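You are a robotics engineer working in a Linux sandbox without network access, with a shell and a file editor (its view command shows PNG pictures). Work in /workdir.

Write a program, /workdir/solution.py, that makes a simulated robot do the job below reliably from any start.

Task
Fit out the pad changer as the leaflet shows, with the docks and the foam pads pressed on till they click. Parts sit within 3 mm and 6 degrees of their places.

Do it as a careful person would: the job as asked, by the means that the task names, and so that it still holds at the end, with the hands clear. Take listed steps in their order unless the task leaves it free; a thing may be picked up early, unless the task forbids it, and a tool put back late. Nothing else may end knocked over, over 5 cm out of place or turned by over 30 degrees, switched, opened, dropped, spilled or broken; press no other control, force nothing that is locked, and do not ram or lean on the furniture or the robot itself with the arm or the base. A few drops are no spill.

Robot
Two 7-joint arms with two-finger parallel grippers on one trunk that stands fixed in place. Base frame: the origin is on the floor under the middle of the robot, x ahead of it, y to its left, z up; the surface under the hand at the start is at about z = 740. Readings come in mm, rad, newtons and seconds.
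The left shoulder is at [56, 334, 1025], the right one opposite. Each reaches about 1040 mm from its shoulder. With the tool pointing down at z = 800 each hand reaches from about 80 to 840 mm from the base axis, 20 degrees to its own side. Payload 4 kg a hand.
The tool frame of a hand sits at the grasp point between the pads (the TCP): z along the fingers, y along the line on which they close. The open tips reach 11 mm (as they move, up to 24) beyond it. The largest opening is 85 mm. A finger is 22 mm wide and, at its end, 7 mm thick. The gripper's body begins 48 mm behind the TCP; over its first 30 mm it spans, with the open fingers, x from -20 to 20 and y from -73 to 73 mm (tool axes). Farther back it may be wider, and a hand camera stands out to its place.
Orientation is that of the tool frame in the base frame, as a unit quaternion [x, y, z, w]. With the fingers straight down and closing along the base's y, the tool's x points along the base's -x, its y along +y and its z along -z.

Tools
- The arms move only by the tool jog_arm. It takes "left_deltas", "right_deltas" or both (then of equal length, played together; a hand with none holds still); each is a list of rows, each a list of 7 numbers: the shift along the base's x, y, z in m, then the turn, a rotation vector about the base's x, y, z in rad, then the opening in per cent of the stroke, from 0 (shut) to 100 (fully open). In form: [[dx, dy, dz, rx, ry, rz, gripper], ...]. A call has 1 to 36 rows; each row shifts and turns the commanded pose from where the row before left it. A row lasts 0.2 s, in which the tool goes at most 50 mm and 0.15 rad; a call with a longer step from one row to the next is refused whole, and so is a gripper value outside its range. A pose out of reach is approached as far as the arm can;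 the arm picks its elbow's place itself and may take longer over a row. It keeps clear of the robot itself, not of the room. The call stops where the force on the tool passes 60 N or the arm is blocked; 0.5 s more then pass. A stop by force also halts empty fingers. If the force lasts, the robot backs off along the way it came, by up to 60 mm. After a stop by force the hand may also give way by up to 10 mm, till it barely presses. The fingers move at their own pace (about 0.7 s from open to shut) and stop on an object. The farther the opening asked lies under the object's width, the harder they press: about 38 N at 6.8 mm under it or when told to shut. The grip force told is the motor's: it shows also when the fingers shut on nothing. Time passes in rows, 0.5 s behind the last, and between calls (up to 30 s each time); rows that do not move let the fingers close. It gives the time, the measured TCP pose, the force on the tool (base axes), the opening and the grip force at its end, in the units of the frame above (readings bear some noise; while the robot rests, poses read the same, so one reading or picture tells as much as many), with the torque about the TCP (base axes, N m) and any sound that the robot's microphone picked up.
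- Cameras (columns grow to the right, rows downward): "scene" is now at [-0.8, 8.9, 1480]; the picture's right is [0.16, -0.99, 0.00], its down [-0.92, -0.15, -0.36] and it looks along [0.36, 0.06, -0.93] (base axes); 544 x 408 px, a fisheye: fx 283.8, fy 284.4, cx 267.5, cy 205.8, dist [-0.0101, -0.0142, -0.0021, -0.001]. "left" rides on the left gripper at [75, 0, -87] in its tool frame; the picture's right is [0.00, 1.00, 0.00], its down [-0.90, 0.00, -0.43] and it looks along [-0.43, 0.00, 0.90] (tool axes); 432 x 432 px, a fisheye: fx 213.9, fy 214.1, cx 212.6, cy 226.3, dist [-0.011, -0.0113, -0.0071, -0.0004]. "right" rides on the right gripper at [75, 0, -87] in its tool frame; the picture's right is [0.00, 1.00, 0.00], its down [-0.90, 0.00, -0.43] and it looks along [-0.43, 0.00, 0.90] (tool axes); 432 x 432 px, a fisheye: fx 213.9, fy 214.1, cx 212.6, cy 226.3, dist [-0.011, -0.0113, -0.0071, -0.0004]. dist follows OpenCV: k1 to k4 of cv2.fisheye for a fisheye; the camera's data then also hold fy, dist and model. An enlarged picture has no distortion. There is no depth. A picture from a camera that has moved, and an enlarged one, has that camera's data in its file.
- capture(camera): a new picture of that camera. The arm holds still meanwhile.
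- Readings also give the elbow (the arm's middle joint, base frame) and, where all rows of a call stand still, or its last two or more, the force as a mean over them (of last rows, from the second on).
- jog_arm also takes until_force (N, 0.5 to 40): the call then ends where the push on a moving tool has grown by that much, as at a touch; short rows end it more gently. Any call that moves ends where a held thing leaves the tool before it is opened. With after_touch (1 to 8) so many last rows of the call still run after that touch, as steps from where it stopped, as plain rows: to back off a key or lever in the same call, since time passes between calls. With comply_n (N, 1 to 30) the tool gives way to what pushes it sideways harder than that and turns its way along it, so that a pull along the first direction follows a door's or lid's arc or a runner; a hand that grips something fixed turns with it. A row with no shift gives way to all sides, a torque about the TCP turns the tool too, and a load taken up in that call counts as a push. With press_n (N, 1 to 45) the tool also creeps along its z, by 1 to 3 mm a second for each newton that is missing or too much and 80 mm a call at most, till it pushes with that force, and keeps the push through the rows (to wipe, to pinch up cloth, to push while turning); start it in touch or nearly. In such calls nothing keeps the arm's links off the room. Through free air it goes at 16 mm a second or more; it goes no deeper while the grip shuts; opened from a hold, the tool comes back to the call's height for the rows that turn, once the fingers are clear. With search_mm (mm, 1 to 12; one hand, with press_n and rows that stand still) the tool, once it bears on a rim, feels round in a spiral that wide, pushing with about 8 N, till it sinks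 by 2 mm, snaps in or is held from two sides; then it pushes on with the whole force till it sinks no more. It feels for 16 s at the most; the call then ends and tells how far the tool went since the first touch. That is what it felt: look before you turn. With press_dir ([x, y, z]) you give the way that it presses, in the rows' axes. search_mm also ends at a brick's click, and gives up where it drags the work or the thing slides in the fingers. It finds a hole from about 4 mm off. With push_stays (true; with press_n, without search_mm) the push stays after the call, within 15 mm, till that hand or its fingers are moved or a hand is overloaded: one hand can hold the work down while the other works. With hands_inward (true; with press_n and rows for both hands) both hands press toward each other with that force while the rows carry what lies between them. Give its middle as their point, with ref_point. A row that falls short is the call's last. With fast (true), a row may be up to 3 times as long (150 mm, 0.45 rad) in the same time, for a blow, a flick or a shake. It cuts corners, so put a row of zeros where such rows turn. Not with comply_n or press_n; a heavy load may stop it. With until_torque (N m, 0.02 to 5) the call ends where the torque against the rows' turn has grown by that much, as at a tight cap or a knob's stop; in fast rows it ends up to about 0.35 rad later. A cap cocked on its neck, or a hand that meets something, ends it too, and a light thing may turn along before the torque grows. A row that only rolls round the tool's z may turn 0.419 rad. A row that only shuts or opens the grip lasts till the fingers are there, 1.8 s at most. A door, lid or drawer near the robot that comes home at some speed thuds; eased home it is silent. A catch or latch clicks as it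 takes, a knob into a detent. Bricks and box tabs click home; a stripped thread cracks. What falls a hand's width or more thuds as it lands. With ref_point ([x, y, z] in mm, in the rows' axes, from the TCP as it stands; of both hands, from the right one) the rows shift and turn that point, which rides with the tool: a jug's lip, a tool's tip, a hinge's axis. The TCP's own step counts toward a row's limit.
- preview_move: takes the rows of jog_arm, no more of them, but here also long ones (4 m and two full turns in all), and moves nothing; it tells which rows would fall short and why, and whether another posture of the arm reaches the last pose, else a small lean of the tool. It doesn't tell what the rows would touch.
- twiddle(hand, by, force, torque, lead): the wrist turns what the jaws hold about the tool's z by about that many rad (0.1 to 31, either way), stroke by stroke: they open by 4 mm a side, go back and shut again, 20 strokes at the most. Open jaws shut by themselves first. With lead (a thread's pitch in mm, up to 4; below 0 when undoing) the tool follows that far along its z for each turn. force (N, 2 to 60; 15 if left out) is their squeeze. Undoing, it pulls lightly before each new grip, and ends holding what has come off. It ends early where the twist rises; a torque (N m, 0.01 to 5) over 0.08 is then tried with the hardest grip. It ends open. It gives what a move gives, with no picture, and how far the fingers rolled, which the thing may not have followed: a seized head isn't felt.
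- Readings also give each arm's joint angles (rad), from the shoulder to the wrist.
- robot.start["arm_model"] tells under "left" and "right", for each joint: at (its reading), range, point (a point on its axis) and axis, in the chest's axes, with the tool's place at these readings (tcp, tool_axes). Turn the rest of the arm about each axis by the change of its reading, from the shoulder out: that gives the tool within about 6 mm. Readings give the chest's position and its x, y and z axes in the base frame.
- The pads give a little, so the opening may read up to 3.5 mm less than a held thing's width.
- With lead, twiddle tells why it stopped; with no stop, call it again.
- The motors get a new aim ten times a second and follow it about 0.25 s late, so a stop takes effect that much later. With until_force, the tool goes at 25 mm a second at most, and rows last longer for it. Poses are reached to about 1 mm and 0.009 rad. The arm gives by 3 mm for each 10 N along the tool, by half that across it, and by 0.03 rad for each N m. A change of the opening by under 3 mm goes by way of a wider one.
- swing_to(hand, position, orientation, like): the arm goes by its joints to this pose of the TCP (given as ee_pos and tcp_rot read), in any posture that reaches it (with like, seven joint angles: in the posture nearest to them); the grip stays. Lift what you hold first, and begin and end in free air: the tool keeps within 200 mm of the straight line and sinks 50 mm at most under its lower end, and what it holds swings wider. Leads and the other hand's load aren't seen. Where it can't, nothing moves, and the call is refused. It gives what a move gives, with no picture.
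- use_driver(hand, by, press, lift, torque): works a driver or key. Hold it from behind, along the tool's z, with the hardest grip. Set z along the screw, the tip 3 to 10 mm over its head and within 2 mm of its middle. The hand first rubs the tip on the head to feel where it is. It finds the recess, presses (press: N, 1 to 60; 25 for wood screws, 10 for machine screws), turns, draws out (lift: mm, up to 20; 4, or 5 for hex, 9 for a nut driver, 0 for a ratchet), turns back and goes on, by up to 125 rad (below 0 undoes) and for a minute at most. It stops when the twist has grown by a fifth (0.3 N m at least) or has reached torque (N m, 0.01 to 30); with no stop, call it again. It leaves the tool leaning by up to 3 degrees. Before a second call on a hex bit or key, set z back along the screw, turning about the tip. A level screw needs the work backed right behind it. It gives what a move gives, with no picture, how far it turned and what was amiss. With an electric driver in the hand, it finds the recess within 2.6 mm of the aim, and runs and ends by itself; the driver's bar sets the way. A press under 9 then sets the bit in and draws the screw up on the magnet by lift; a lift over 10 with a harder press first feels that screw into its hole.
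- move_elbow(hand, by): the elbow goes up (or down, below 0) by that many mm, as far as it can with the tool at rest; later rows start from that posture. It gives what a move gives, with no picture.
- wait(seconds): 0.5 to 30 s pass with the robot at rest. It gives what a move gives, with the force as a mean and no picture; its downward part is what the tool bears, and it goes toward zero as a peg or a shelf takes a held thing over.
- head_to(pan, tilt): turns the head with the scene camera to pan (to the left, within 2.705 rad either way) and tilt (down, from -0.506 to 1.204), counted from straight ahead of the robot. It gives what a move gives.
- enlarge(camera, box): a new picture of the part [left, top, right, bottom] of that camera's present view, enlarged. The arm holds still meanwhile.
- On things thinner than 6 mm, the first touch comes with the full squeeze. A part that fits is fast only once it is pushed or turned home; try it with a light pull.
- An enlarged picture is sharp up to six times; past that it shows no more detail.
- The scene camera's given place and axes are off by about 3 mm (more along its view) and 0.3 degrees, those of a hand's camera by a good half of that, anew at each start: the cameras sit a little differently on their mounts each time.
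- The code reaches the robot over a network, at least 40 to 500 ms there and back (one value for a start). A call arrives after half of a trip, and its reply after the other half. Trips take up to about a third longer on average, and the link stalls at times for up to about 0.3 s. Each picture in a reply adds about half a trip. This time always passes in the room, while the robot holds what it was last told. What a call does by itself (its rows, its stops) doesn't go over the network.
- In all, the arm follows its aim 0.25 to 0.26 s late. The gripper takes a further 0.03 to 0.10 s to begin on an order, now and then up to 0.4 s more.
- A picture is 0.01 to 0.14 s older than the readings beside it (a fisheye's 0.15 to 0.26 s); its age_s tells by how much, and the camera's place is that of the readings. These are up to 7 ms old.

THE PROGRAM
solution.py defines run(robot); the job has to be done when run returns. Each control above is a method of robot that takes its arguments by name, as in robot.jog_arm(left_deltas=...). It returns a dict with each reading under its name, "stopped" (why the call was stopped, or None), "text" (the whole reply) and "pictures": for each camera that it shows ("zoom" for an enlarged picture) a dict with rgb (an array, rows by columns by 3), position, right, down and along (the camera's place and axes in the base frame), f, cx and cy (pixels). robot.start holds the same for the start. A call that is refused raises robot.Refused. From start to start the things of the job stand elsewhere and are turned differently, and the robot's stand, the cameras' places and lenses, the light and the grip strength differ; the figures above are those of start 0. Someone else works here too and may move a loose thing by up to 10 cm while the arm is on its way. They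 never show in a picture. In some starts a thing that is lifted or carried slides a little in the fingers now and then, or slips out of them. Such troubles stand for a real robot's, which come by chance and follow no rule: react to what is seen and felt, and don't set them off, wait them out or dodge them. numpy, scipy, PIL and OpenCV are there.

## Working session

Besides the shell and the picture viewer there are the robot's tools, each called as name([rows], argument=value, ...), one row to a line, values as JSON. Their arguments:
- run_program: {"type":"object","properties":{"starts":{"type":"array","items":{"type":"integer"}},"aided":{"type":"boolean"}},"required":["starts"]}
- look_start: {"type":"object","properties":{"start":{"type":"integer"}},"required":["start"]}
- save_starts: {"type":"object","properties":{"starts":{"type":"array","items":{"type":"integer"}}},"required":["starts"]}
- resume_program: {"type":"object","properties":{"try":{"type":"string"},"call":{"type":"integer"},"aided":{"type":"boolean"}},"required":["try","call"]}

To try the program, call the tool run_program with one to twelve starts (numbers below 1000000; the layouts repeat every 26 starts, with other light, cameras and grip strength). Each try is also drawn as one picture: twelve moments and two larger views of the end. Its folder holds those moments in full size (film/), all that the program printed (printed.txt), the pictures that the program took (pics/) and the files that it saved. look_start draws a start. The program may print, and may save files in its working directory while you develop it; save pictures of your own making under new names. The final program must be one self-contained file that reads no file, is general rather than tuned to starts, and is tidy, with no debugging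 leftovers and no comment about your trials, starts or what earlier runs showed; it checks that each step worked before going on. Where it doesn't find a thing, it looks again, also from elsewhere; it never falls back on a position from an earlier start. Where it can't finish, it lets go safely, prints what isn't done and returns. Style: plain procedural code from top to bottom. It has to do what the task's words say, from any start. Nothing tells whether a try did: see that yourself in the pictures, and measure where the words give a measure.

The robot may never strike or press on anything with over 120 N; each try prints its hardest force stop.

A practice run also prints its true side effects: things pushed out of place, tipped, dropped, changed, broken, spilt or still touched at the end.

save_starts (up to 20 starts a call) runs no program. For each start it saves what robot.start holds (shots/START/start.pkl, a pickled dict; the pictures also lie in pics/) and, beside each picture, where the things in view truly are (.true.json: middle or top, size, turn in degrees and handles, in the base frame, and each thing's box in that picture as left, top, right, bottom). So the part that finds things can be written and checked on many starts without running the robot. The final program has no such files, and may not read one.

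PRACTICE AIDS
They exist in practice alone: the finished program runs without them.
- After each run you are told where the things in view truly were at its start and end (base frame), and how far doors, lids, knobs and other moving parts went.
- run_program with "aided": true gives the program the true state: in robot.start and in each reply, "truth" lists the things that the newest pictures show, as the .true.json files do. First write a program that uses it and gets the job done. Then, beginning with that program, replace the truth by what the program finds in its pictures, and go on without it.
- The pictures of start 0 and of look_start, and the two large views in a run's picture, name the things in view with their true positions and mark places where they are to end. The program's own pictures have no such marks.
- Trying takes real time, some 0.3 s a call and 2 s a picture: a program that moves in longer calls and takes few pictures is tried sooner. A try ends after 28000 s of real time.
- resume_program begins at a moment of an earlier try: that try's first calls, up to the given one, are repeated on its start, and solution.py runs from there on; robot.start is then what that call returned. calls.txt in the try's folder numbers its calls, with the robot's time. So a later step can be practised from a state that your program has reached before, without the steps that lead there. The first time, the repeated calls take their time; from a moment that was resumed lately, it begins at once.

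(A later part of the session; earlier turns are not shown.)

run_program(starts=[1,2,3,6,8,9,10,4], aided=true)

```text
start 1: the program crashed; ended at 15 s after 12 calls; force stops 0; side effects: none; picture: runs/007_start1/film.png
truly, at the start (base frame, mm): large backing plate middle [478.0, 17.0, 761.0], turned 55.0 degrees; small backing plate middle [517.0, -169.0, 771.0], turned -87.0 degrees; large backing plate middle [494.0, 157.0, 761.0], turned -65.0 degrees; small backing plate middle [527.0, -246.0, 771.0], turned 8.0 degrees; short dock middle [737.0, 92.0, 765.0], turned 28.0 degrees; blue spot pad middle [784.0, -307.0, 756.0], turned 135.0 degrees; tall dock middle [646.0, 189.0, 776.0], turned -45.0 degrees; purple spot pad middle [581.0, -315.0, 760.0], turned -168.0 degrees; short dock middle [609.0, 280.0, 765.0], turned -105.0 degrees; green spot pad middle [664.0, -387.0, 760.0], turned 61.0 degrees; tall dock middle [761.0, 375.0, 754.0], turned 180.0 degrees; red spot pad middle [773.0, -399.0, 757.0], turned 18.0 degrees; pad changer base middle [590.0, -45.0, 759.0], turned -90.0 degrees; pad changer kit board middle [635.0, -45.0, 756.0], turned -90.0 degrees
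truly, at the end (base frame, mm): large backing plate middle [478.0, 17.0, 761.0], turned 55.0 degrees; small backing plate middle [517.0, -169.0, 771.0], turned -87.0 degrees; large backing plate middle [494.0, 157.0, 761.0], turned -65.0 degrees; small backing plate middle [527.0, -246.0, 771.0], turned 8.0 degrees; short dock middle [737.0, 92.0, 765.0], turned 28.0 degrees; blue spot pad middle [784.0, -307.0, 756.0], turned 135.0 degrees; tall dock middle [646.0, 189.0, 776.0], turned -45.0 degrees; purple spot pad middle [581.0, -315.0, 760.0], turned -168.0 degrees; short dock middle [609.0, 280.0, 765.0], turned -105.0 degrees; green spot pad middle [664.0, -387.0, 760.0], turned 61.0 degrees; tall dock middle [761.0, 375.0, 754.0], turned 180.0 degrees; red spot pad middle [773.0, -399.0, 757.0], turned 18.0 degrees
go left [ 442.9  123.9 1120. ] 0.00 [0. 0.] pos [442.5, 123.2, 1121.0] F [-0.8, -0.1, -0.4] gap 85.3 t 1.7 None []
swing [-0.199, -0.248, -0.096, 1.731, -0.024, 1.655, 1.744] pos [269.7, 340.4, 1150.2] F [-0.2, 0.1, 0.9] gap 85.3 t 4.8 None []
go right [ 541.2 -317.2 1120. ] 0.00 [0. 0.] pos [542.5, -316.6, 1119.8] F [-0.2, -0.4, 0.4] gap 85.1 t 6.8 None []
swing [-0.192, -0.248, -0.091, 1.731, -0.024, 1.655, 1.74] pos [269.8, -339.8, 1150.0] F [-0.2, 0.1, 0.7] gap 85.1 t 10.6 None []
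Traceback (most recent call last):
  File "solution.py", line 79, in run
    D["right"]=zoom(robot,"scene",[B[0]-80,B[1]-620,850],650,sc)
               ~~~~^^^^^^^^^^^^^^^^^^^^^^^^^^^^^^^^^^^^^^^^^^^^^
  File "solution.py", line 51, in zoom
    r=upd(robot.enlarge(camera=h,box=[int(u-s),int(v-s),int(u+s),int(v+s)]))
          ~~~~~~~~~~~~~^^^^^^^^^^^^^^^^^^^^^^^^^^^^^^^^^^^^^^^^^^^^^^^^^^^^
Refused: 548 is not a number from 0 to 544

start 2: the program ran to its end; ended at 127 s after 78 calls; force stops 0; side effects: none; picture: runs/007_start2/film.png
truly, at the start (base frame, mm): large backing plate middle [670.0, 334.0, 771.0], turned 61.0 degrees; small backing plate middle [750.0, -184.0, 771.0], turned 90.0 degrees; large backing plate middle [793.0, 188.0, 757.0], turned -113.0 degrees; small backing plate middle [708.0, -70.0, 771.0], turned 91.0 degrees; short dock middle [756.0, 337.0, 765.0], turned 136.0 degrees; blue spot pad middle [490.0, -169.0, 756.0], turned 153.0 degrees; tall dock middle [690.0, 218.0, 776.0], turned -42.0 degrees; purple spot pad middle [666.0, -313.0, 760.0], turned 12.0 degrees; short dock middle [823.0, 415.0, 755.0], turned 120.0 degrees; green spot pad middle [792.0, -320.0, 750.0], turned -132.0 degrees; tall dock middle [494.0, 258.0, 766.0], turned 88.0 degrees; red spot pad middle [718.0, -408.0, 750.0], turned -167.0 degrees; pad changer base middle [590.0, 5.0, 759.0], turned -90.0 degrees; pad changer kit board middle [635.0, 5.0, 756.0], turned -90.0 degrees
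truly, at the end (base frame, mm): large backing plate middle [670.0, 334.0, 771.0], turned 61.0 degrees; small backing plate middle [750.0, -184.0, 771.0], turned 90.0 degrees; large backing plate middle [793.0, 188.0, 757.0], turned -113.0 degrees; small backing plate middle [708.0, -70.0, 771.0], turned 91.0 degrees; short dock middle [756.0, 337.0, 765.0], turned 136.0 degrees; blue spot pad middle [490.0, -169.0, 756.0], turned 153.0 degrees; tall dock middle [690.0, 218.0, 776.0], turned -42.0 degrees; purple spot pad middle [666.0, -313.0, 760.0], turned 12.0 degrees; short dock middle [823.0, 415.0, 755.0], turned 120.0 degrees; green spot pad middle [792.0, -320.0, 750.0], turned -132.0 degrees; tall dock middle [494.0, 258.0, 766.0], turned 88.0 degrees; red spot pad middle [718.0, -408.0, 750.0], turned -167.0 degrees
.6, -0.5] gap 85.1 t 67.1 None []
go left [ 270  340 1150] 1.50 [0 0] pos [269.4, 342.4, 1150.5] F [0.4, 0.4, 0.0] gap 85.1 t 70.0 None []
go right [ 450 -200 1050] -1.50 [0. 0.] pos [450.7, -201.3, 1048.8] F [0.6, -0.9, 0.5] gap 85.2 t 72.5 None []
go right [590.   5. 918.] 0.07 [0. 0.] pos [589.6, 4.0, 918.2] F [-0.3, 0.5, 0.1] gap 85.2 t 76.1 None []
drift [0. 0. 0.]
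go right [590.   5. 918.] -1.43 [0. 0.] pos [588.7, 4.9, 918.6] F [0.7, 0.1, -0.3] gap 85.2 t 79.9 None []
drift [0. 0. 0.]
go right [552.6 -18.8 911.3] -2.93 [0.25 0.16] pos [552.0, -18.4, 911.3] F [0.2, 0.1, -0.9] gap 85.2 t 84.2 None []
drift [0. 0. 0.]
go right [698.3 -73.9 875.5] -1.52 [0.09 0.04] pos [696.9, -74.0, 874.8] F [0.3, -0.4, -0.5] gap 85.2 t 88.2 None []
drift [0. 0. 0.]
go right [696.  -74.9 900.4] -0.22 [0.09 0.04] pos [694.2, -75.2, 900.9] F [-0.6, 0.6, 0.1] gap 85.2 t 91.7 None []
drift [0. 0. 0.]
go right [ 490. -169.  886.] -0.24 [0. 0.] pos [487.8, -166.5, 888.0] F [0.2, -0.2, 0.0] gap 85.2 t 94.3 None []
drift [0. 0. 0.]
go right [ 490. -169.  861.] -1.54 [0. 0.] pos [488.0, -168.6, 861.2] F [-0.5, -0.7, 0.6] gap 85.2 t 97.7 None []
drift [0. 0. 0.]
go right [ 739.8 -186.2  875.5] -1.69 [0.1  0.02] pos [738.2, -187.6, 875.1] F [-0.2, -0.7, -0.9] gap 85.2 t 100.5 None []
drift [0. 0. 0.]
go right [ 731.  -188.1  899.5] -0.39 [0.15 0.03] pos [729.0, -188.6, 899.7] F [0.7, -0.3, -0.2] gap 85.2 t 104.1 None []
drift [0. 0. 0.]
go right [ 666. -313.  890.] -0.57 [0. 0.] pos [663.9, -314.1, 889.8] F [-0.5, 0.7, 0.2] gap 85.2 t 106.3 None []
drift [0. 0. 0.]
go right [ 666. -313.  865.] -1.87 [0. 0.] pos [663.7, -313.3, 864.5] F [-0.1, 0.0, -0.6] gap 85.2 t 109.9 None []
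drift [0. 0. 0.]
go right [ 776.3 -320.3  853.8] -1.88 [0.15 0.  ] pos [776.1, -322.6, 853.9] F [0.5, -0.1, -0.1] gap 85.2 t 112.1 None []
drift [0. 0. 0.]
go right [ 772.6 -320.4  878.5] -0.58 [0.15 0.  ] pos [772.0, -320.0, 877.5] F [-0.8, 0.1, 0.7] gap 85.2 t 115.6 None []
drift [0. 0. 0.]
go right [ 718. -408.  880.] -0.71 [ 0. -0.] pos [716.5, -408.2, 880.1] F [-0.3, 0.0, -1.0] gap 85.2 t 117.9 None []
drift [0. 0. 0.]
go right [ 718. -408.  855.] -2.01 [ 0. -0.] pos [715.6, -408.2, 854.2] F [0.3, -0.1, -0.6] gap 85.2 t 121.3 None []
drift [0. 0. 0.]
go right [ 559.  -285.6 1100. ] -2.01 [ 0. -0.] pos [557.5, -284.9, 1100.0] F [-0.9, -0.6, -0.8] gap 85.2 t 124.3 None []
go right [ 270 -340 1150] -1.50 [0 0] pos [270.0, -340.5, 1150.6] F [0.1, 0.9, 0.3] gap 85.2 t 127.0 None []
real 130.09000515937805

start 3: the program crashed; ended at 14 s after 12 calls; force stops 0; side effects: none; picture: runs/007_start3/film.png
truly, at the start (base frame, mm): large backing plate middle [674.0, -72.0, 771.0], turned 21.0 degrees; small backing plate middle [682.0, -189.0, 771.0], turned -179.0 degrees; large backing plate middle [588.0, 304.0, 761.0], turned -121.0 degrees; small backing plate middle [517.0, 118.0, 771.0], turned 98.0 degrees; short dock middle [627.0, 117.0, 765.0], turned -105.0 degrees; blue spot pad middle [703.0, -509.0, 755.0], turned -147.0 degrees; tall dock middle [477.0, 45.0, 766.0], turned -128.0 degrees; purple spot pad middle [747.0, -288.0, 760.0], turned -92.0 degrees; short dock middle [723.0, 109.0, 765.0], turned -167.0 degrees; green spot pad middle [486.0, -294.0, 756.0], turned -113.0 degrees; tall dock middle [792.0, 209.0, 754.0], turned 104.0 degrees; red spot pad middle [771.0, -141.0, 758.0], turned 169.0 degrees; pad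 changer base middle [590.0, -95.0, 759.0], turned -90.0 degrees; pad changer kit board middle [635.0, -95.0, 756.0], turned -90.0 degrees
truly, at the end (base frame, mm): large backing plate middle [674.0, -72.0, 771.0], turned 21.0 degrees; small backing plate middle [682.0, -189.0, 771.0], turned -179.0 degrees; large backing plate middle [588.0, 304.0, 761.0], turned -121.0 degrees; small backing plate middle [517.0, 118.0, 771.0], turned 98.0 degrees; short dock middle [627.0, 117.0, 765.0], turned -105.0 degrees; blue spot pad middle [703.0, -509.0, 755.0], turned -147.0 degrees; tall dock middle [477.0, 45.0, 766.0], turned -128.0 degrees; purple spot pad middle [747.0, -288.0, 760.0], turned -92.0 degrees; short dock middle [723.0, 109.0, 765.0], turned -167.0 degrees; green spot pad middle [486.0, -294.0, 756.0], turned -113.0 degrees; tall dock middle [792.0, 209.0, 754.0], turned 104.0 degrees; red spot pad middle [771.0, -141.0, 758.0], turned 169.0 degrees
go left [ 439.1  136.5 1120. ] 0.00 [0. 0.] pos [438.2, 136.3, 1119.5] F [0.3, 0.2, -0.3] gap 85.1 t 1.7 None []
swing [-0.185, -0.248, -0.086, 1.731, -0.023, 1.656, 1.737] pos [269.8, 340.2, 1150.1] F [-0.6, -0.5, -0.1] gap 85.1 t 4.6 None []
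go right [ 477.7 -259.6 1120. ] 0.00 [0. 0.] pos [476.4, -259.0, 1120.1] F [-0.6, 0.8, 0.7] gap 85.3 t 6.2 None []
swing [-0.18, -0.246, -0.089, 1.731, -0.019, 1.656, 1.735] pos [269.8, -339.7, 1149.9] F [0.4, -0.5, -0.2] gap 85.3 t 9.9 None []
Traceback (most recent call last):
  File "solution.py", line 79, in run
    D["right"]=zoom(robot,"scene",[B[0]-80,B[1]-620,850],650,sc)
               ~~~~^^^^^^^^^^^^^^^^^^^^^^^^^^^^^^^^^^^^^^^^^^^^^
  File "solution.py", line 51, in zoom
    r=upd(robot.enlarge(camera=h,box=[int(u-s),int(v-s),int(u+s),int(v+s)]))
          ~~~~~~~~~~~~~^^^^^^^^^^^^^^^^^^^^^^^^^^^^^^^^^^^^^^^^^^^^^^^^^^^^
Refused: 554 is not a number from 0 to 544

start 6: the program crashed; ended at 15 s after 12 calls; force stops 0; side effects: none; picture: runs/007_start6/film.png
truly, at the start (base frame, mm): large backing plate middle [641.0, 253.0, 771.0], turned -39.0 degrees; small backing plate middle [678.0, 3.0, 768.0], turned -40.0 degrees; large backing plate middle [729.0, 328.0, 761.0], turned -147.0 degrees; small backing plate middle [783.0, -350.0, 761.0], turned -7.0 degrees; short dock middle [473.0, 283.0, 754.0], turned 86.0 degrees; blue spot pad middle [648.0, -362.0, 760.0], turned 36.0 degrees; tall dock middle [483.0, 52.0, 766.0], turned -113.0 degrees; purple spot pad middle [614.0, -501.0, 755.0], turned -121.0 degrees; short dock middle [559.0, 159.0, 765.0], turned 143.0 degrees; green spot pad middle [523.0, -454.0, 760.0], turned 143.0 degrees; tall dock middle [678.0, 129.0, 776.0], turned 46.0 degrees; red spot pad middle [770.0, -482.0, 758.0], turned 113.0 degrees; pad changer base middle [590.0, -95.0, 759.0], turned -90.0 degrees; pad changer kit board middle [635.0, -95.0, 756.0], turned -90.0 degrees; pad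 changer leaflet middle [892.0, -66.0, 873.0], turned -92.0 degrees
truly, at the end (base frame, mm): large backing plate middle [641.0, 253.0, 771.0], turned -39.0 degrees; small backing plate middle [678.0, 3.0, 768.0], turned -40.0 degrees; large backing plate middle [729.0, 328.0, 761.0], turned -147.0 degrees; small backing plate middle [783.0, -350.0, 761.0], turned -7.0 degrees; short dock middle [473.0, 283.0, 754.0], turned 86.0 degrees; blue spot pad middle [648.0, -362.0, 760.0], turned 36.0 degrees; tall dock middle [483.0, 52.0, 766.0], turned -113.0 degrees; purple spot pad middle [614.0, -501.0, 755.0], turned -121.0 degrees; short dock middle [559.0, 159.0, 765.0], turned 143.0 degrees; green spot pad middle [523.0, -454.0, 760.0], turned 143.0 degrees; tall dock middle [678.0, 129.0, 776.0], turned 46.0 degrees; red spot pad middle [770.0, -482.0, 758.0], turned 113.0 degrees
go left [ 529.5  121.6 1120. ] 0.00 [0. 0.] pos [527.9, 121.4, 1119.9] F [-0.8, 0.1, 0.1] gap 85.4 t 1.8 None []
swing [-0.188, -0.244, -0.093, 1.73, -0.021, 1.658, 1.74] pos [270.0, 339.9, 1150.0] F [-0.1, -0.1, 0.3] gap 85.4 t 5.0 None []
go right [ 468.5 -275.7 1120. ] 0.00 [0. 0.] pos [468.8, -275.5, 1120.3] F [-0.4, 0.0, -0.8] gap 85.3 t 6.9 None []
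swing [-0.19, -0.248, -0.089, 1.731, -0.024, 1.656, 1.745] pos [270.0, -339.7, 1149.8] F [-0.4, 0.0, 0.4] gap 85.3 t 11.3 None []
Traceback (most recent call last):
  File "solution.py", line 79, in run
    D["right"]=zoom(robot,"scene",[B[0]-80,B[1]-620,850],650,sc)
               ~~~~^^^^^^^^^^^^^^^^^^^^^^^^^^^^^^^^^^^^^^^^^^^^^
  File "solution.py", line 51, in zoom
    r=upd(robot.enlarge(camera=h,box=[int(u-s),int(v-s),int(u+s),int(v+s)]))
          ~~~~~~~~~~~~~^^^^^^^^^^^^^^^^^^^^^^^^^^^^^^^^^^^^^^^^^^^^^^^^^^^^
Refused: 555 is not a number from 0 to 544

start 8: the program ran to its end; ended at 143 s after 78 calls; force stops 0; side effects: none; picture: runs/007_start8/film.png
truly, at the start (base frame, mm): large backing plate middle [779.0, 426.0, 761.0], turned -107.0 degrees; small backing plate middle [484.0, -280.0, 754.0], turned -160.0 degrees; large backing plate middle [496.0, 318.0, 761.0], turned 119.0 degrees; small backing plate middle [668.0, 276.0, 771.0], turned 24.0 degrees; short dock middle [707.0, 162.0, 765.0], turned 115.0 degrees; blue spot pad middle [552.0, -165.0, 760.0], turned 156.0 degrees; tall dock middle [447.0, 391.0, 754.0], turned -96.0 degrees; purple spot pad middle [582.0, -327.0, 760.0], turned -46.0 degrees; short dock middle [697.0, 483.0, 754.0], turned -178.0 degrees; green spot pad middle [657.0, -164.0, 760.0], turned -141.0 degrees; tall dock middle [735.0, 333.0, 776.0], turned -140.0 degrees; red spot pad middle [775.0, -248.0, 757.0], turned 106.0 degrees; pad changer base middle [590.0, 55.0, 759.0], turned -90.0 degrees; pad changer kit board middle [635.0, 55.0, 756.0], turned -90.0 degrees; pad changer leaflet middle [889.0, 50.0, 873.0], turned -93.0 degrees
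truly, at the end (base frame, mm): large backing plate middle [779.0, 426.0, 761.0], turned -107.0 degrees; small backing plate middle [484.0, -280.0, 754.0], turned -160.0 degrees; large backing plate middle [496.0, 318.0, 761.0], turned 119.0 degrees; small backing plate middle [668.0, 276.0, 771.0], turned 24.0 degrees; short dock middle [707.0, 162.0, 765.0], turned 115.0 degrees; blue spot pad middle [552.0, -165.0, 760.0], turned 156.0 degrees; tall dock middle [447.0, 391.0, 754.0], turned -96.0 degrees; purple spot pad middle [582.0, -327.0, 760.0], turned -46.0 degrees; short dock middle [697.0, 483.0, 754.0], turned -178.0 degrees; green spot pad middle [657.0, -164.0, 760.0], turned -141.0 degrees; tall dock middle [735.0, 333.0, 776.0], turned -140.0 degrees; red spot pad middle [775.0, -248.0, 757.0], turned 106.0 degrees
60.2] F [0.2, -0.7, 0.2] gap 85.2 t 80.1 None []
drift [0. 0. 0.]
go left [697. 483. 884.] 0.83 [0. 0.] pos [697.5, 482.5, 884.1] F [-0.9, 0.3, -0.3] gap 85.2 t 83.6 None []
drift [0. 0. 0.]
go left [ 548.5  338.1 1100. ] 0.83 [0. 0.] pos [547.4, 339.8, 1101.9] F [0.2, -0.7, -0.7] gap 85.2 t 86.8 None []
go left [ 270  340 1150] 1.50 [0 0] pos [269.8, 339.6, 1149.8] F [0.1, 0.5, 0.6] gap 85.2 t 89.3 None []
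go right [ 450 -200 1050] -1.50 [0. 0.] pos [449.4, -200.1, 1049.3] F [-0.7, 0.3, 0.6] gap 85.2 t 91.9 None []
go right [583.9  50.6 917.8] 0.13 [0.04 0.03] pos [584.0, 51.4, 917.1] F [0.4, 0.1, -0.4] gap 85.2 t 95.6 None []
drift [0. 0. 0.]
go right [583.9  50.6 917.8] -1.37 [0.04 0.03] pos [584.0, 50.8, 917.7] F [-0.2, 0.1, 0.3] gap 85.2 t 99.6 None []
drift [0. 0. 0.]
go right [554.2  28.9 911.3] -2.87 [0.24 0.18] pos [554.0, 29.4, 911.4] F [-0.6, -0.4, -0.1] gap 85.2 t 103.9 None []
drift [0. 0. 0.]
go right [ 657. -164.  890.] -0.32 [0. 0.] pos [657.1, -163.5, 887.9] F [0.8, -0.1, -0.1] gap 85.2 t 109.6 None []
drift [0. 0. 0.]
go right [ 657. -164.  865.] -1.62 [0. 0.] pos [656.2, -163.2, 863.8] F [-0.3, 0.1, -0.6] gap 85.2 t 113.2 None []
drift [0. 0. 0.]
go right [ 552. -165.  865.] -1.57 [0. 0.] pos [551.5, -165.5, 865.5] F [-0.9, -0.1, 0.7] gap 85.2 t 115.5 None []
drift [0. 0. 0.]
go right [ 552. -165.  890.] -0.27 [0. 0.] pos [550.8, -163.9, 889.8] F [0.8, -0.6, 0.3] gap 85.2 t 119.0 None []
drift [0. 0. 0.]
go right [ 755.7 -250.3  885.5] -0.48 [0.15 0.02] pos [755.4, -251.4, 884.1] F [-1.0, 0.1, 0.3] gap 85.2 t 121.7 None []
drift [0. 0. 0.]
go right [ 759.4 -249.9  860.8] -1.78 [0.15 0.02] pos [759.2, -249.0, 859.8] F [0.5, -0.1, -0.5] gap 85.2 t 125.3 None []
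drift [0. 0. 0.]
go right [ 484. -280.  859.] -1.77 [0. 0.] pos [484.1, -279.2, 859.4] F [0.4, 0.2, -0.3] gap 85.2 t 128.2 None []
drift [0. 0. 0.]
go right [ 484. -280.  884.] -0.47 [0. 0.] pos [482.5, -279.0, 884.0] F [0.3, 0.8, -0.3] gap 85.2 t 131.7 None []
drift [0. 0. 0.]
go right [ 582. -327.  890.] -0.59 [0. 0.] pos [581.3, -326.1, 890.2] F [0.3, -0.5, 0.1] gap 85.2 t 134.1 None []
drift [0. 0. 0.]
go right [ 582. -327.  865.] -1.89 [0. 0.] pos [581.4, -327.7, 864.0] F [-0.4, -0.2, 0.7] gap 85.2 t 137.6 None []
drift [0. 0. 0.]
go right [ 491.  -228.9 1100. ] -1.89 [0. 0.] pos [489.9, -230.4, 1100.2] F [-0.1, 0.0, 0.6] gap 85.2 t 140.5 None []
go right [ 270 -340 1150] -1.50 [0 0] pos [270.2, -339.3, 1150.9] F [0.3, -0.1, 0.6] gap 85.2 t 143.1 None []
real 131.7368679046631

start 9: the program crashed; ended at 13 s after 12 calls; force stops 0; side effects: none; picture: runs/007_start9/film.png
truly, at the start (base frame, mm): large backing plate middle [519.0, 171.0, 771.0], turned -176.0 degrees; small backing plate middle [493.0, -387.0, 761.0], turned -76.0 degrees; large backing plate middle [485.0, 31.0, 761.0], turned 69.0 degrees; small backing plate middle [485.0, -210.0, 761.0], turned -161.0 degrees; short dock middle [759.0, 220.0, 765.0], turned -87.0 degrees; blue spot pad middle [700.0, -402.0, 760.0], turned 104.0 degrees; tall dock middle [794.0, -14.0, 754.0], turned -89.0 degrees; purple spot pad middle [832.0, -488.0, 750.0], turned 172.0 degrees; short dock middle [630.0, 233.0, 765.0], turned -131.0 degrees; green spot pad middle [755.0, -195.0, 760.0], turned 45.0 degrees; tall dock middle [621.0, 158.0, 776.0], turned 81.0 degrees; red spot pad middle [636.0, -496.0, 756.0], turned -55.0 degrees; pad changer base middle [590.0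, -95.0, 759.0], turned -90.0 degrees; pad changer kit board middle [635.0, -95.0, 756.0], turned -90.0 degrees
truly, at the end (base frame, mm): large backing plate middle [519.0, 171.0, 771.0], turned -176.0 degrees; small backing plate middle [493.0, -387.0, 761.0], turned -76.0 degrees; large backing plate middle [485.0, 31.0, 761.0], turned 69.0 degrees; small backing plate middle [485.0, -210.0, 761.0], turned -161.0 degrees; short dock middle [759.0, 220.0, 765.0], turned -87.0 degrees; blue spot pad middle [700.0, -402.0, 760.0], turned 104.0 degrees; tall dock middle [794.0, -14.0, 754.0], turned -89.0 degrees; purple spot pad middle [832.0, -488.0, 750.0], turned 172.0 degrees; short dock middle [630.0, 233.0, 765.0], turned -131.0 degrees; green spot pad middle [755.0, -195.0, 760.0], turned 45.0 degrees; tall dock middle [621.0, 158.0, 776.0], turned 81.0 degrees; red spot pad middle [636.0, -496.0, 756.0], turned -55.0 degrees
go left [ 508.   192.7 1120. ] 0.00 [0. 0.] pos [507.5, 192.3, 1120.3] F [0.2, -0.1, -0.1] gap 85.2 t 1.6 None []
swing [-0.201, -0.25, -0.098, 1.731, -0.026, 1.655, 1.744] pos [270.1, 339.5, 1150.3] F [-0.3, -0.5, 0.4] gap 85.2 t 5.0 None []
go right [ 487.  -241.4 1120. ] 0.00 [0. 0.] pos [486.8, -242.0, 1120.0] F [0.5, -0.1, 0.3] gap 85.3 t 6.6 None []
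swing [-0.182, -0.25, -0.084, 1.731, -0.023, 1.655, 1.742] pos [270.0, -340.2, 1150.1] F [0.2, -0.3, 0.3] gap 85.3 t 10.3 None []
Traceback (most recent call last):
  File "solution.py", line 79, in run
    D["right"]=zoom(robot,"scene",[B[0]-80,B[1]-620,850],650,sc)
               ~~~~^^^^^^^^^^^^^^^^^^^^^^^^^^^^^^^^^^^^^^^^^^^^^
  File "solution.py", line 51, in zoom
    r=upd(robot.enlarge(camera=h,box=[int(u-s),int(v-s),int(u+s),int(v+s)]))
          ~~~~~~~~~~~~~^^^^^^^^^^^^^^^^^^^^^^^^^^^^^^^^^^^^^^^^^^^^^^^^^^^^
Refused: 555 is not a number from 0 to 544

start 10: the program ran to its end; ended at 116 s after 78 calls; force stops 0; side effects: none; picture: runs/007_start10/film.png
truly, at the start (base frame, mm): large backing plate middle [732.0, 270.0, 771.0], turned 59.0 degrees; small backing plate middle [598.0, -265.0, 771.0], turned 79.0 degrees; large backing plate middle [564.0, 485.0, 771.0], turned -135.0 degrees; small backing plate middle [478.0, 127.0, 761.0], turned 95.0 degrees; short dock middle [453.0, 67.0, 754.0], turned -88.0 degrees; blue spot pad middle [757.0, 182.0, 760.0], turned 10.0 degrees; tall dock middle [761.0, 366.0, 776.0], turned 93.0 degrees; purple spot pad middle [801.0, -157.0, 750.0], turned -132.0 degrees; short dock middle [671.0, 482.0, 765.0], turned -173.0 degrees; green spot pad middle [757.0, -305.0, 756.0], turned -104.0 degrees; tall dock middle [513.0, 317.0, 776.0], turned -44.0 degrees; red spot pad middle [725.0, -40.0, 760.0], turned 58.0 degrees; pad changer base middle [590.0, 105.0, 759.0], turned -90.0 degrees; pad changer kit board middle [635.0, 105.0, 756.0], turned -90.0 degrees
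truly, at the end (base frame, mm): large backing plate middle [732.0, 270.0, 771.0], turned 59.0 degrees; small backing plate middle [598.0, -265.0, 771.0], turned 79.0 degrees; large backing plate middle [564.0, 485.0, 771.0], turned -135.0 degrees; small backing plate middle [478.0, 127.0, 761.0], turned 95.0 degrees; short dock middle [453.0, 67.0, 754.0], turned -88.0 degrees; blue spot pad middle [757.0, 182.0, 760.0], turned 10.0 degrees; tall dock middle [761.0, 366.0, 776.0], turned 93.0 degrees; purple spot pad middle [801.0, -157.0, 750.0], turned -132.0 degrees; short dock middle [671.0, 482.0, 765.0], turned -173.0 degrees; green spot pad middle [757.0, -305.0, 756.0], turned -104.0 degrees; tall dock middle [513.0, 317.0, 776.0], turned -44.0 degrees; red spot pad middle [725.0, -40.0, 760.0], turned 58.0 degrees
9.4] F [0.4, 0.2, 0.4] gap 85.2 t 61.0 None []
drift [0. 0. 0.]
go left [671. 482. 895.] 0.84 [0. 0.] pos [670.9, 481.7, 894.1] F [0.6, 0.6, -0.1] gap 85.2 t 64.1 None []
drift [0. 0. 0.]
go left [564. 485. 901.] 0.89 [0. 0.] pos [564.5, 484.9, 900.2] F [0.4, -0.9, -0.1] gap 85.2 t 66.1 None []
drift [0. 0. 0.]
go left [564. 485. 876.] 2.19 [0. 0.] pos [564.7, 484.5, 874.9] F [0.2, 0.3, -0.3] gap 85.2 t 69.2 None []
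drift [0. 0. 0.]
go left [ 482.   339.5 1100. ] 2.19 [0. 0.] pos [480.9, 339.6, 1098.3] F [1.2, 0.2, -0.2] gap 85.2 t 71.8 None []
go left [ 270  340 1150] 1.50 [0 0] pos [270.3, 340.8, 1148.4] F [0.3, -0.5, -0.5] gap 85.2 t 74.0 None []
go right [ 450 -200 1050] -1.50 [0. 0.] pos [448.7, -199.5, 1048.7] F [0.3, 1.2, -0.1] gap 85.0 t 76.4 None []
go right [578.4  95.5 917.3] 0.19 [0.08 0.06] pos [578.0, 95.0, 916.7] F [0.2, 0.2, 0.3] gap 85.0 t 80.2 None []
drift [0. 0. 0.]
go right [578.4  95.5 917.3] -1.31 [0.08 0.06] pos [578.2, 95.7, 917.2] F [-0.3, -0.3, -0.6] gap 85.0 t 83.7 None []
drift [0. 0. 0.]
go right [555.8  76.8 911.3] -2.81 [0.23 0.19] pos [556.5, 76.6, 911.2] F [0.8, -0.2, -0.3] gap 85.0 t 87.5 None []
drift [0. 0. 0.]
go right [710.6 -46.3 863.8] -1.49 [0.14 0.06] pos [711.4, -47.3, 864.6] F [-0.2, -0.8, 0.6] gap 85.0 t 91.1 None []
drift [0. 0. 0.]
go right [707.2 -47.8 888.5] -0.19 [0.14 0.06] pos [706.4, -49.6, 889.3] F [-0.1, -0.9, 0.4] gap 85.0 t 94.2 None []
drift [0. 0. 0.]
go right [ 769.7 -164.4  876. ] -0.37 [0.24 0.06] pos [768.8, -166.2, 875.3] F [-0.5, 0.7, 0.3] gap 85.0 t 96.2 None []
drift [0. 0. 0.]
go right [ 775.7 -163.   851.7] -1.67 [0.24 0.06] pos [776.4, -164.4, 851.7] F [-0.6, 0.2, 1.2] gap 85.0 t 99.3 None []
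drift [0. 0. 0.]
go right [ 598. -265.  876.] -1.77 [0. 0.] pos [599.2, -266.2, 875.4] F [0.2, 0.1, -0.5] gap 85.0 t 101.7 None []
drift [0. 0. 0.]
go right [ 598. -265.  901.] -0.47 [0. 0.] pos [598.4, -266.0, 900.9] F [-0.1, -0.3, -0.2] gap 85.0 t 104.8 None []
drift [0. 0. 0.]
go right [ 744.  -305.5  885.4] -0.56 [0.1 0. ] pos [744.5, -306.3, 885.6] F [-0.2, 0.6, -0.2] gap 85.0 t 107.0 None []
drift [0. 0. 0.]
go right [ 746.5 -305.4  860.5] -1.86 [0.1 0. ] pos [747.8, -306.9, 859.9] F [0.5, 0.8, 0.4] gap 85.0 t 110.2 None []
drift [0. 0. 0.]
go right [ 573.3 -213.8 1100. ] -1.86 [0.1 0. ] pos [573.5, -215.0, 1100.3] F [-0.2, -0.3, -0.2] gap 85.0 t 112.9 None []
go right [ 270 -340 1150] -1.50 [0 0] pos [270.6, -341.4, 1148.9] F [-0.3, 0.2, 1.0] gap 85.0 t 115.5 None []
real 117.36013793945312

start 4: the program ran to its end; ended at 128 s after 78 calls; force stops 0; side effects: none; picture: runs/007_start4/film.png
truly, at the start (base frame, mm): large backing plate middle [685.0, 216.0, 771.0], turned 123.0 degrees; small backing plate middle [562.0, -90.0, 771.0], turned -85.0 degrees; large backing plate middle [547.0, 48.0, 761.0], turned 147.0 degrees; small backing plate middle [562.0, -299.0, 771.0], turned 30.0 degrees; short dock middle [596.0, 269.0, 765.0], turned -179.0 degrees; blue spot pad middle [794.0, -252.0, 760.0], turned -16.0 degrees; tall dock middle [722.0, 343.0, 776.0], turned 75.0 degrees; purple spot pad middle [642.0, -432.0, 760.0], turned -119.0 degrees; short dock middle [776.0, 172.0, 765.0], turned -29.0 degrees; green spot pad middle [662.0, -300.0, 760.0], turned -124.0 degrees; tall dock middle [684.0, 146.0, 776.0], turned 86.0 degrees; red spot pad middle [789.0, -148.0, 760.0], turned 40.0 degrees; pad changer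 base middle [640.0, -45.0, 759.0], turned -90.0 degrees; pad changer kit board middle [685.0, -45.0, 756.0], turned -90.0 degrees
truly, at the end (base frame, mm): large backing plate middle [685.0, 216.0, 771.0], turned 123.0 degrees; small backing plate middle [562.0, -90.0, 771.0], turned -85.0 degrees; large backing plate middle [547.0, 48.0, 761.0], turned 147.0 degrees; small backing plate middle [562.0, -299.0, 771.0], turned 30.0 degrees; short dock middle [596.0, 269.0, 765.0], turned -179.0 degrees; blue spot pad middle [794.0, -252.0, 760.0], turned -16.0 degrees; tall dock middle [722.0, 343.0, 776.0], turned 75.0 degrees; purple spot pad middle [642.0, -432.0, 760.0], turned -119.0 degrees; short dock middle [776.0, 172.0, 765.0], turned -29.0 degrees; green spot pad middle [662.0, -300.0, 760.0], turned -124.0 degrees; tall dock middle [684.0, 146.0, 776.0], turned 86.0 degrees; red spot pad middle [789.0, -148.0, 760.0], turned 40.0 degrees
7, 1099.0] F [0.3, 0.2, 0.1] gap 85.0 t 67.7 None []
go left [ 270  340 1150] 1.50 [0 0] pos [270.0, 339.3, 1148.8] F [0.2, 1.1, 0.1] gap 85.0 t 70.4 None []
go right [ 450 -200 1050] -1.50 [0. 0.] pos [448.5, -201.1, 1050.6] F [0.4, 0.4, 0.1] gap 85.2 t 72.9 None []
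go right [640. -45. 918.] -0.04 [0. 0.] pos [640.0, -45.0, 917.6] F [0.0, -0.3, 0.0] gap 85.2 t 76.5 None []
drift [0. 0. 0.]
go right [640. -45. 918.] -1.54 [0. 0.] pos [640.4, -44.6, 918.1] F [-0.2, 0.7, -0.6] gap 85.2 t 80.3 None []
drift [0. 0. 0.]
go right [600.3 -64.7 911.3] -3.04 [0.27 0.13] pos [600.6, -65.0, 912.2] F [0.1, 0.6, -0.1] gap 85.2 t 84.6 None []
drift [0. 0. 0.]
go right [562. -90. 876.] -1.45 [0. 0.] pos [562.5, -89.7, 876.4] F [-0.2, 0.6, 0.4] gap 85.2 t 89.0 None []
drift [0. 0. 0.]
go right [562. -90. 901.] -0.15 [0. 0.] pos [562.3, -90.1, 900.7] F [-0.2, 0.1, 0.3] gap 85.2 t 92.5 None []
drift [0. 0. 0.]
go right [ 764.  -154.4  887.4] -0.35 [0.19 0.05] pos [764.0, -154.6, 888.9] F [0.8, 0.8, -0.2] gap 85.2 t 95.1 None []
drift [0. 0. 0.]
go right [ 768.8 -153.1  862.9] -1.65 [0.19 0.05] pos [768.5, -153.7, 864.5] F [0.5, 0.7, 0.1] gap 85.2 t 98.6 None []
drift [0. 0. 0.]
go right [ 773.3 -254.3  862.9] -1.79 [0.2  0.02] pos [773.9, -254.1, 862.9] F [0.4, 0.4, -0.7] gap 85.2 t 100.8 None []
drift [0. 0. 0.]
go right [ 768.3 -254.9  887.4] -0.49 [0.2  0.02] pos [768.8, -255.9, 888.1] F [0.4, 0.1, 0.6] gap 85.2 t 104.4 None []
drift [0. 0. 0.]
go right [ 562. -299.  901.] -0.53 [0. 0.] pos [561.8, -299.3, 901.0] F [0.0, 0.2, 0.1] gap 85.2 t 107.0 None []
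drift [0. 0. 0.]
go right [ 562. -299.  876.] -1.83 [0. 0.] pos [562.0, -299.1, 876.5] F [0.2, 0.0, 0.2] gap 85.2 t 110.5 None []
drift [0. 0. 0.]
go right [ 662. -300.  865.] -1.84 [0. 0.] pos [661.8, -300.6, 864.2] F [0.4, 0.2, 0.5] gap 85.2 t 112.7 None []
drift [0. 0. 0.]
go right [ 662. -300.  890.] -0.54 [0. 0.] pos [662.0, -300.4, 890.6] F [0.8, 1.5, -0.2] gap 85.2 t 116.2 None []
drift [0. 0. 0.]
go right [ 642. -432.  890.] -0.77 [ 0. -0.] pos [641.8, -432.3, 890.4] F [-0.4, 0.4, 0.1] gap 85.2 t 118.5 None []
drift [0. 0. 0.]
go right [ 642. -432.  865.] -2.07 [ 0. -0.] pos [641.9, -432.4, 864.5] F [-0.9, -0.2, -0.1] gap 85.2 t 122.0 None []
drift [0. 0. 0.]
go right [ 521.  -302.4 1100. ] -2.07 [ 0. -0.] pos [520.9, -301.6, 1100.7] F [-0.2, -0.4, -0.5] gap 85.2 t 125.0 None []
go right [ 270 -340 1150] -1.50 [0 0] pos [270.1, -340.8, 1150.9] F [-0.5, -0.8, 0.6] gap 85.2 t 127.6 None []
real 123.40138506889343
```

```bash
cd /workdir; grep -v "None \[\]\|^drift" runs/007*/printed.txt | cut -c1-300; grep -h swing runs/007*/printed.txt; grep -h drift runs/007_start1/printed.txt | tr '\n' ' '
```

```text
runs/007_start1/printed.txt:Traceback (most recent call last):
runs/007_start1/printed.txt:  File "<frozen runpy>", line 203, in _run_module_as_main
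runs/007_start1/printed.txt:  File "<frozen runpy>", line 88, in _run_code
runs/007_start1/printed.txt:    got = runpy.run_path("solution.py")["run"](Robot())
runs/007_start1/printed.txt:  File "solution.py", line 79, in run
runs/007_start1/printed.txt:    D["right"]=zoom(robot,"scene",[B[0]-80,B[1]-620,850],650,sc)
runs/007_start1/printed.txt:               ~~~~^^^^^^^^^^^^^^^^^^^^^^^^^^^^^^^^^^^^^^^^^^^^^
runs/007_start1/printed.txt:  File "solution.py", line 51, in zoom
runs/007_start1/printed.txt:    r=upd(robot.enlarge(camera=h,box=[int(u-s),int(v-s),int(u+s),int(v+s)]))
runs/007_start1/printed.txt:          ~~~~~~~~~~~~~^^^^^^^^^^^^^^^^^^^^^^^^^^^^^^^^^^^^^^^^^^^^^^^^^^^^
runs/007_start1/printed.txt:    return self._answer()
runs/007_start1/printed.txt:           ~~~~~~~~~~~~^^
runs/007_start1/printed.txt:    raise Refused(got["refused"])
runs/007_start1/printed.txt:Refused: 548 is not a number from 0 to 544
runs/007_start10/printed.txt:real 117.36013793945312
runs/007_start2/printed.txt:real 130.09000515937805
runs/007_start3/printed.txt:Traceback (most recent call last):
runs/007_start3/printed.txt:  File "<frozen runpy>", line 203, in _run_module_as_main
runs/007_start3/printed.txt:  File "<frozen runpy>", line 88, in _run_code
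runs/007_start3/printed.txt:    got = runpy.run_path("solution.py")["run"](Robot())
runs/007_start3/printed.txt:  File "solution.py", line 79, in run
runs/007_start3/printed.txt:    D["right"]=zoom(robot,"scene",[B[0]-80,B[1]-620,850],650,sc)
runs/007_start3/printed.txt:               ~~~~^^^^^^^^^^^^^^^^^^^^^^^^^^^^^^^^^^^^^^^^^^^^^
runs/007_start3/printed.txt:  File "solution.py", line 51, in zoom
runs/007_start3/printed.txt:    r=upd(robot.enlarge(camera=h,box=[int(u-s),int(v-s),int(u+s),int(v+s)]))
runs/007_start3/printed.txt:          ~~~~~~~~~~~~~^^^^^^^^^^^^^^^^^^^^^^^^^^^^^^^^^^^^^^^^^^^^^^^^^^^^
runs/007_start3/printed.txt:    return self._answer()
runs/007_start3/printed.txt:           ~~~~~~~~~~~~^^
runs/007_start3/printed.txt:    raise Refused(got["refused"])
runs/007_start3/printed.txt:Refused: 554 is not a number from 0 to 544
runs/007_start4/printed.txt:real 123.40138506889343
runs/007_start6/printed.txt:Traceback (most recent call last):
runs/007_start6/printed.txt:  File "<frozen runpy>", line 203, in _run_module_as_main
runs/007_start6/printed.txt:  File "<frozen runpy>", line 88, in _run_code
runs/007_start6/printed.txt:    got = runpy.run_path("solution.py")["run"](Robot())
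runs/007_start6/printed.txt:  File "solution.py", line 79, in run
runs/007_start6/printed.txt:    D["right"]=zoom(robot,"scene",[B[0]-80,B[1]-620,850],650,sc)
runs/007_start6/printed.txt:               ~~~~^^^^^^^^^^^^^^^^^^^^^^^^^^^^^^^^^^^^^^^^^^^^^
runs/007_start6/printed.txt:  File "solution.py", line 51, in zoom
runs/007_start6/printed.txt:    r=upd(robot.enlarge(camera=h,box=[int(u-s),int(v-s),int(u+s),int(v+s)]))
runs/007_start6/printed.txt:          ~~~~~~~~~~~~~^^^^^^^^^^^^^^^^^^^^^^^^^^^^^^^^^^^^^^^^^^^^^^^^^^^^
runs/007_start6/printed.txt:    return self._answer()
runs/007_start6/printed.txt:           ~~~~~~~~~~~~^^
runs/007_start6/printed.txt:    raise Refused(got["refused"])
runs/007_start6/printed.txt:Refused: 555 is not a number from 0 to 544
runs/007_start8/printed.txt:real 131.7368679046631
runs/007_start9/printed.txt:Traceback (most recent call last):
runs/007_start9/printed.txt:  File "<frozen runpy>", line 203, in _run_module_as_main
runs/007_start9/printed.txt:  File "<frozen runpy>", line 88, in _run_code
runs/007_start9/printed.txt:    got = runpy.run_path("solution.py")["run"](Robot())
runs/007_start9/printed.txt:  File "solution.py", line 79, in run
runs/007_start9/printed.txt:    D["right"]=zoom(robot,"scene",[B[0]-80,B[1]-620,850],650,sc)
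runs/007_start9/printed.txt:               ~~~~^^^^^^^^^^^^^^^^^^^^^^^^^^^^^^^^^^^^^^^^^^^^^
runs/007_start9/printed.txt:  File "solution.py", line 51, in zoom
runs/007_start9/printed.txt:    r=upd(robot.enlarge(camera=h,box=[int(u-s),int(v-s),int(u+s),int(v+s)]))
runs/007_start9/printed.txt:          ~~~~~~~~~~~~~^^^^^^^^^^^^^^^^^^^^^^^^^^^^^^^^^^^^^^^^^^^^^^^^^^^^
runs/007_start9/printed.txt:    return self._answer()
runs/007_start9/printed.txt:           ~~~~~~~~~~~~^^
runs/007_start9/printed.txt:    raise Refused(got["refused"])
runs/007_start9/printed.txt:Refused: 555 is not a number from 0 to 544
swing [-0.199, -0.248, -0.096, 1.731, -0.024, 1.655, 1.744] pos [269.7, 340.4, 1150.2] F [-0.2, 0.1, 0.9] gap 85.3 t 4.8 None []
swing [-0.192, -0.248, -0.091, 1.731, -0.024, 1.655, 1.74] pos [269.8, -339.8, 1150.0] F [-0.2, 0.1, 0.7] gap 85.1 t 10.6 None []
swing [-0.187, -0.246, -0.091, 1.73, -0.021, 1.656, 1.74] pos [270.1, 339.8, 1150.2] F [-0.6, -0.1, -0.5] gap 85.2 t 5.5 None []
swing [-0.164, -0.248, -0.066, 1.731, -0.021, 1.656, 1.742] pos [269.7, -340.7, 1150.4] F [-0.7, -0.4, -0.4] gap 85.0 t 9.6 None []
swing [-0.195, -0.246, -0.096, 1.73, -0.024, 1.658, 1.744] pos [269.7, 340.0, 1150.2] F [0.6, -0.6, 0.0] gap 85.1 t 5.9 None []
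swing [-0.19, -0.248, -0.091, 1.731, -0.023, 1.655, 1.738] pos [269.5, -340.0, 1150.3] F [0.2, 1.0, -0.7] gap 85.2 t 10.8 None []
swing [-0.185, -0.248, -0.086, 1.731, -0.023, 1.656, 1.737] pos [269.8, 340.2, 1150.1] F [-0.6, -0.5, -0.1] gap 85.1 t 4.6 None []
swing [-0.18, -0.246, -0.089, 1.731, -0.019, 1.656, 1.735] pos [269.8, -339.7, 1149.9] F [0.4, -0.5, -0.2] gap 85.3 t 9.9 None []
swing [-0.187, -0.248, -0.087, 1.73, -0.024, 1.658, 1.744] pos [269.6, 340.1, 1150.2] F [-0.2, -0.2, 0.5] gap 85.0 t 5.3 None []
swing [-0.185, -0.25, -0.087, 1.733, -0.023, 1.655, 1.737] pos [269.6, -339.7, 1150.0] F [0.1, 0.5, -0.6] gap 85.2 t 10.5 None []
swing [-0.188, -0.244, -0.093, 1.73, -0.021, 1.658, 1.74] pos [270.0, 339.9, 1150.0] F [-0.1, -0.1, 0.3] gap 85.4 t 5.0 None []
swing [-0.19, -0.248, -0.089, 1.731, -0.024, 1.656, 1.745] pos [270.0, -339.7, 1149.8] F [-0.4, 0.0, 0.4] gap 85.3 t 11.3 None []
swing [-0.178, -0.248, -0.086, 1.731, -0.021, 1.656, 1.738] pos [269.6, 339.6, 1150.0] F [-0.1, -0.6, 0.4] gap 85.2 t 15.0 None []
swing [-0.188, -0.248, -0.091, 1.73, -0.021, 1.656, 1.738] pos [269.9, -340.1, 1150.1] F [0.2, 0.0, 1.0] gap 85.2 t 20.2 None []
swing [-0.201, -0.25, -0.098, 1.731, -0.026, 1.655, 1.744] pos [270.1, 339.5, 1150.3] F [-0.3, -0.5, 0.4] gap 85.2 t 5.0 None []
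swing [-0.182, -0.25, -0.084, 1.731, -0.023, 1.655, 1.742] pos [270.0, -340.2, 1150.1] F [0.2, -0.3, 0.3] gap 85.3 t 10.3 None []
```

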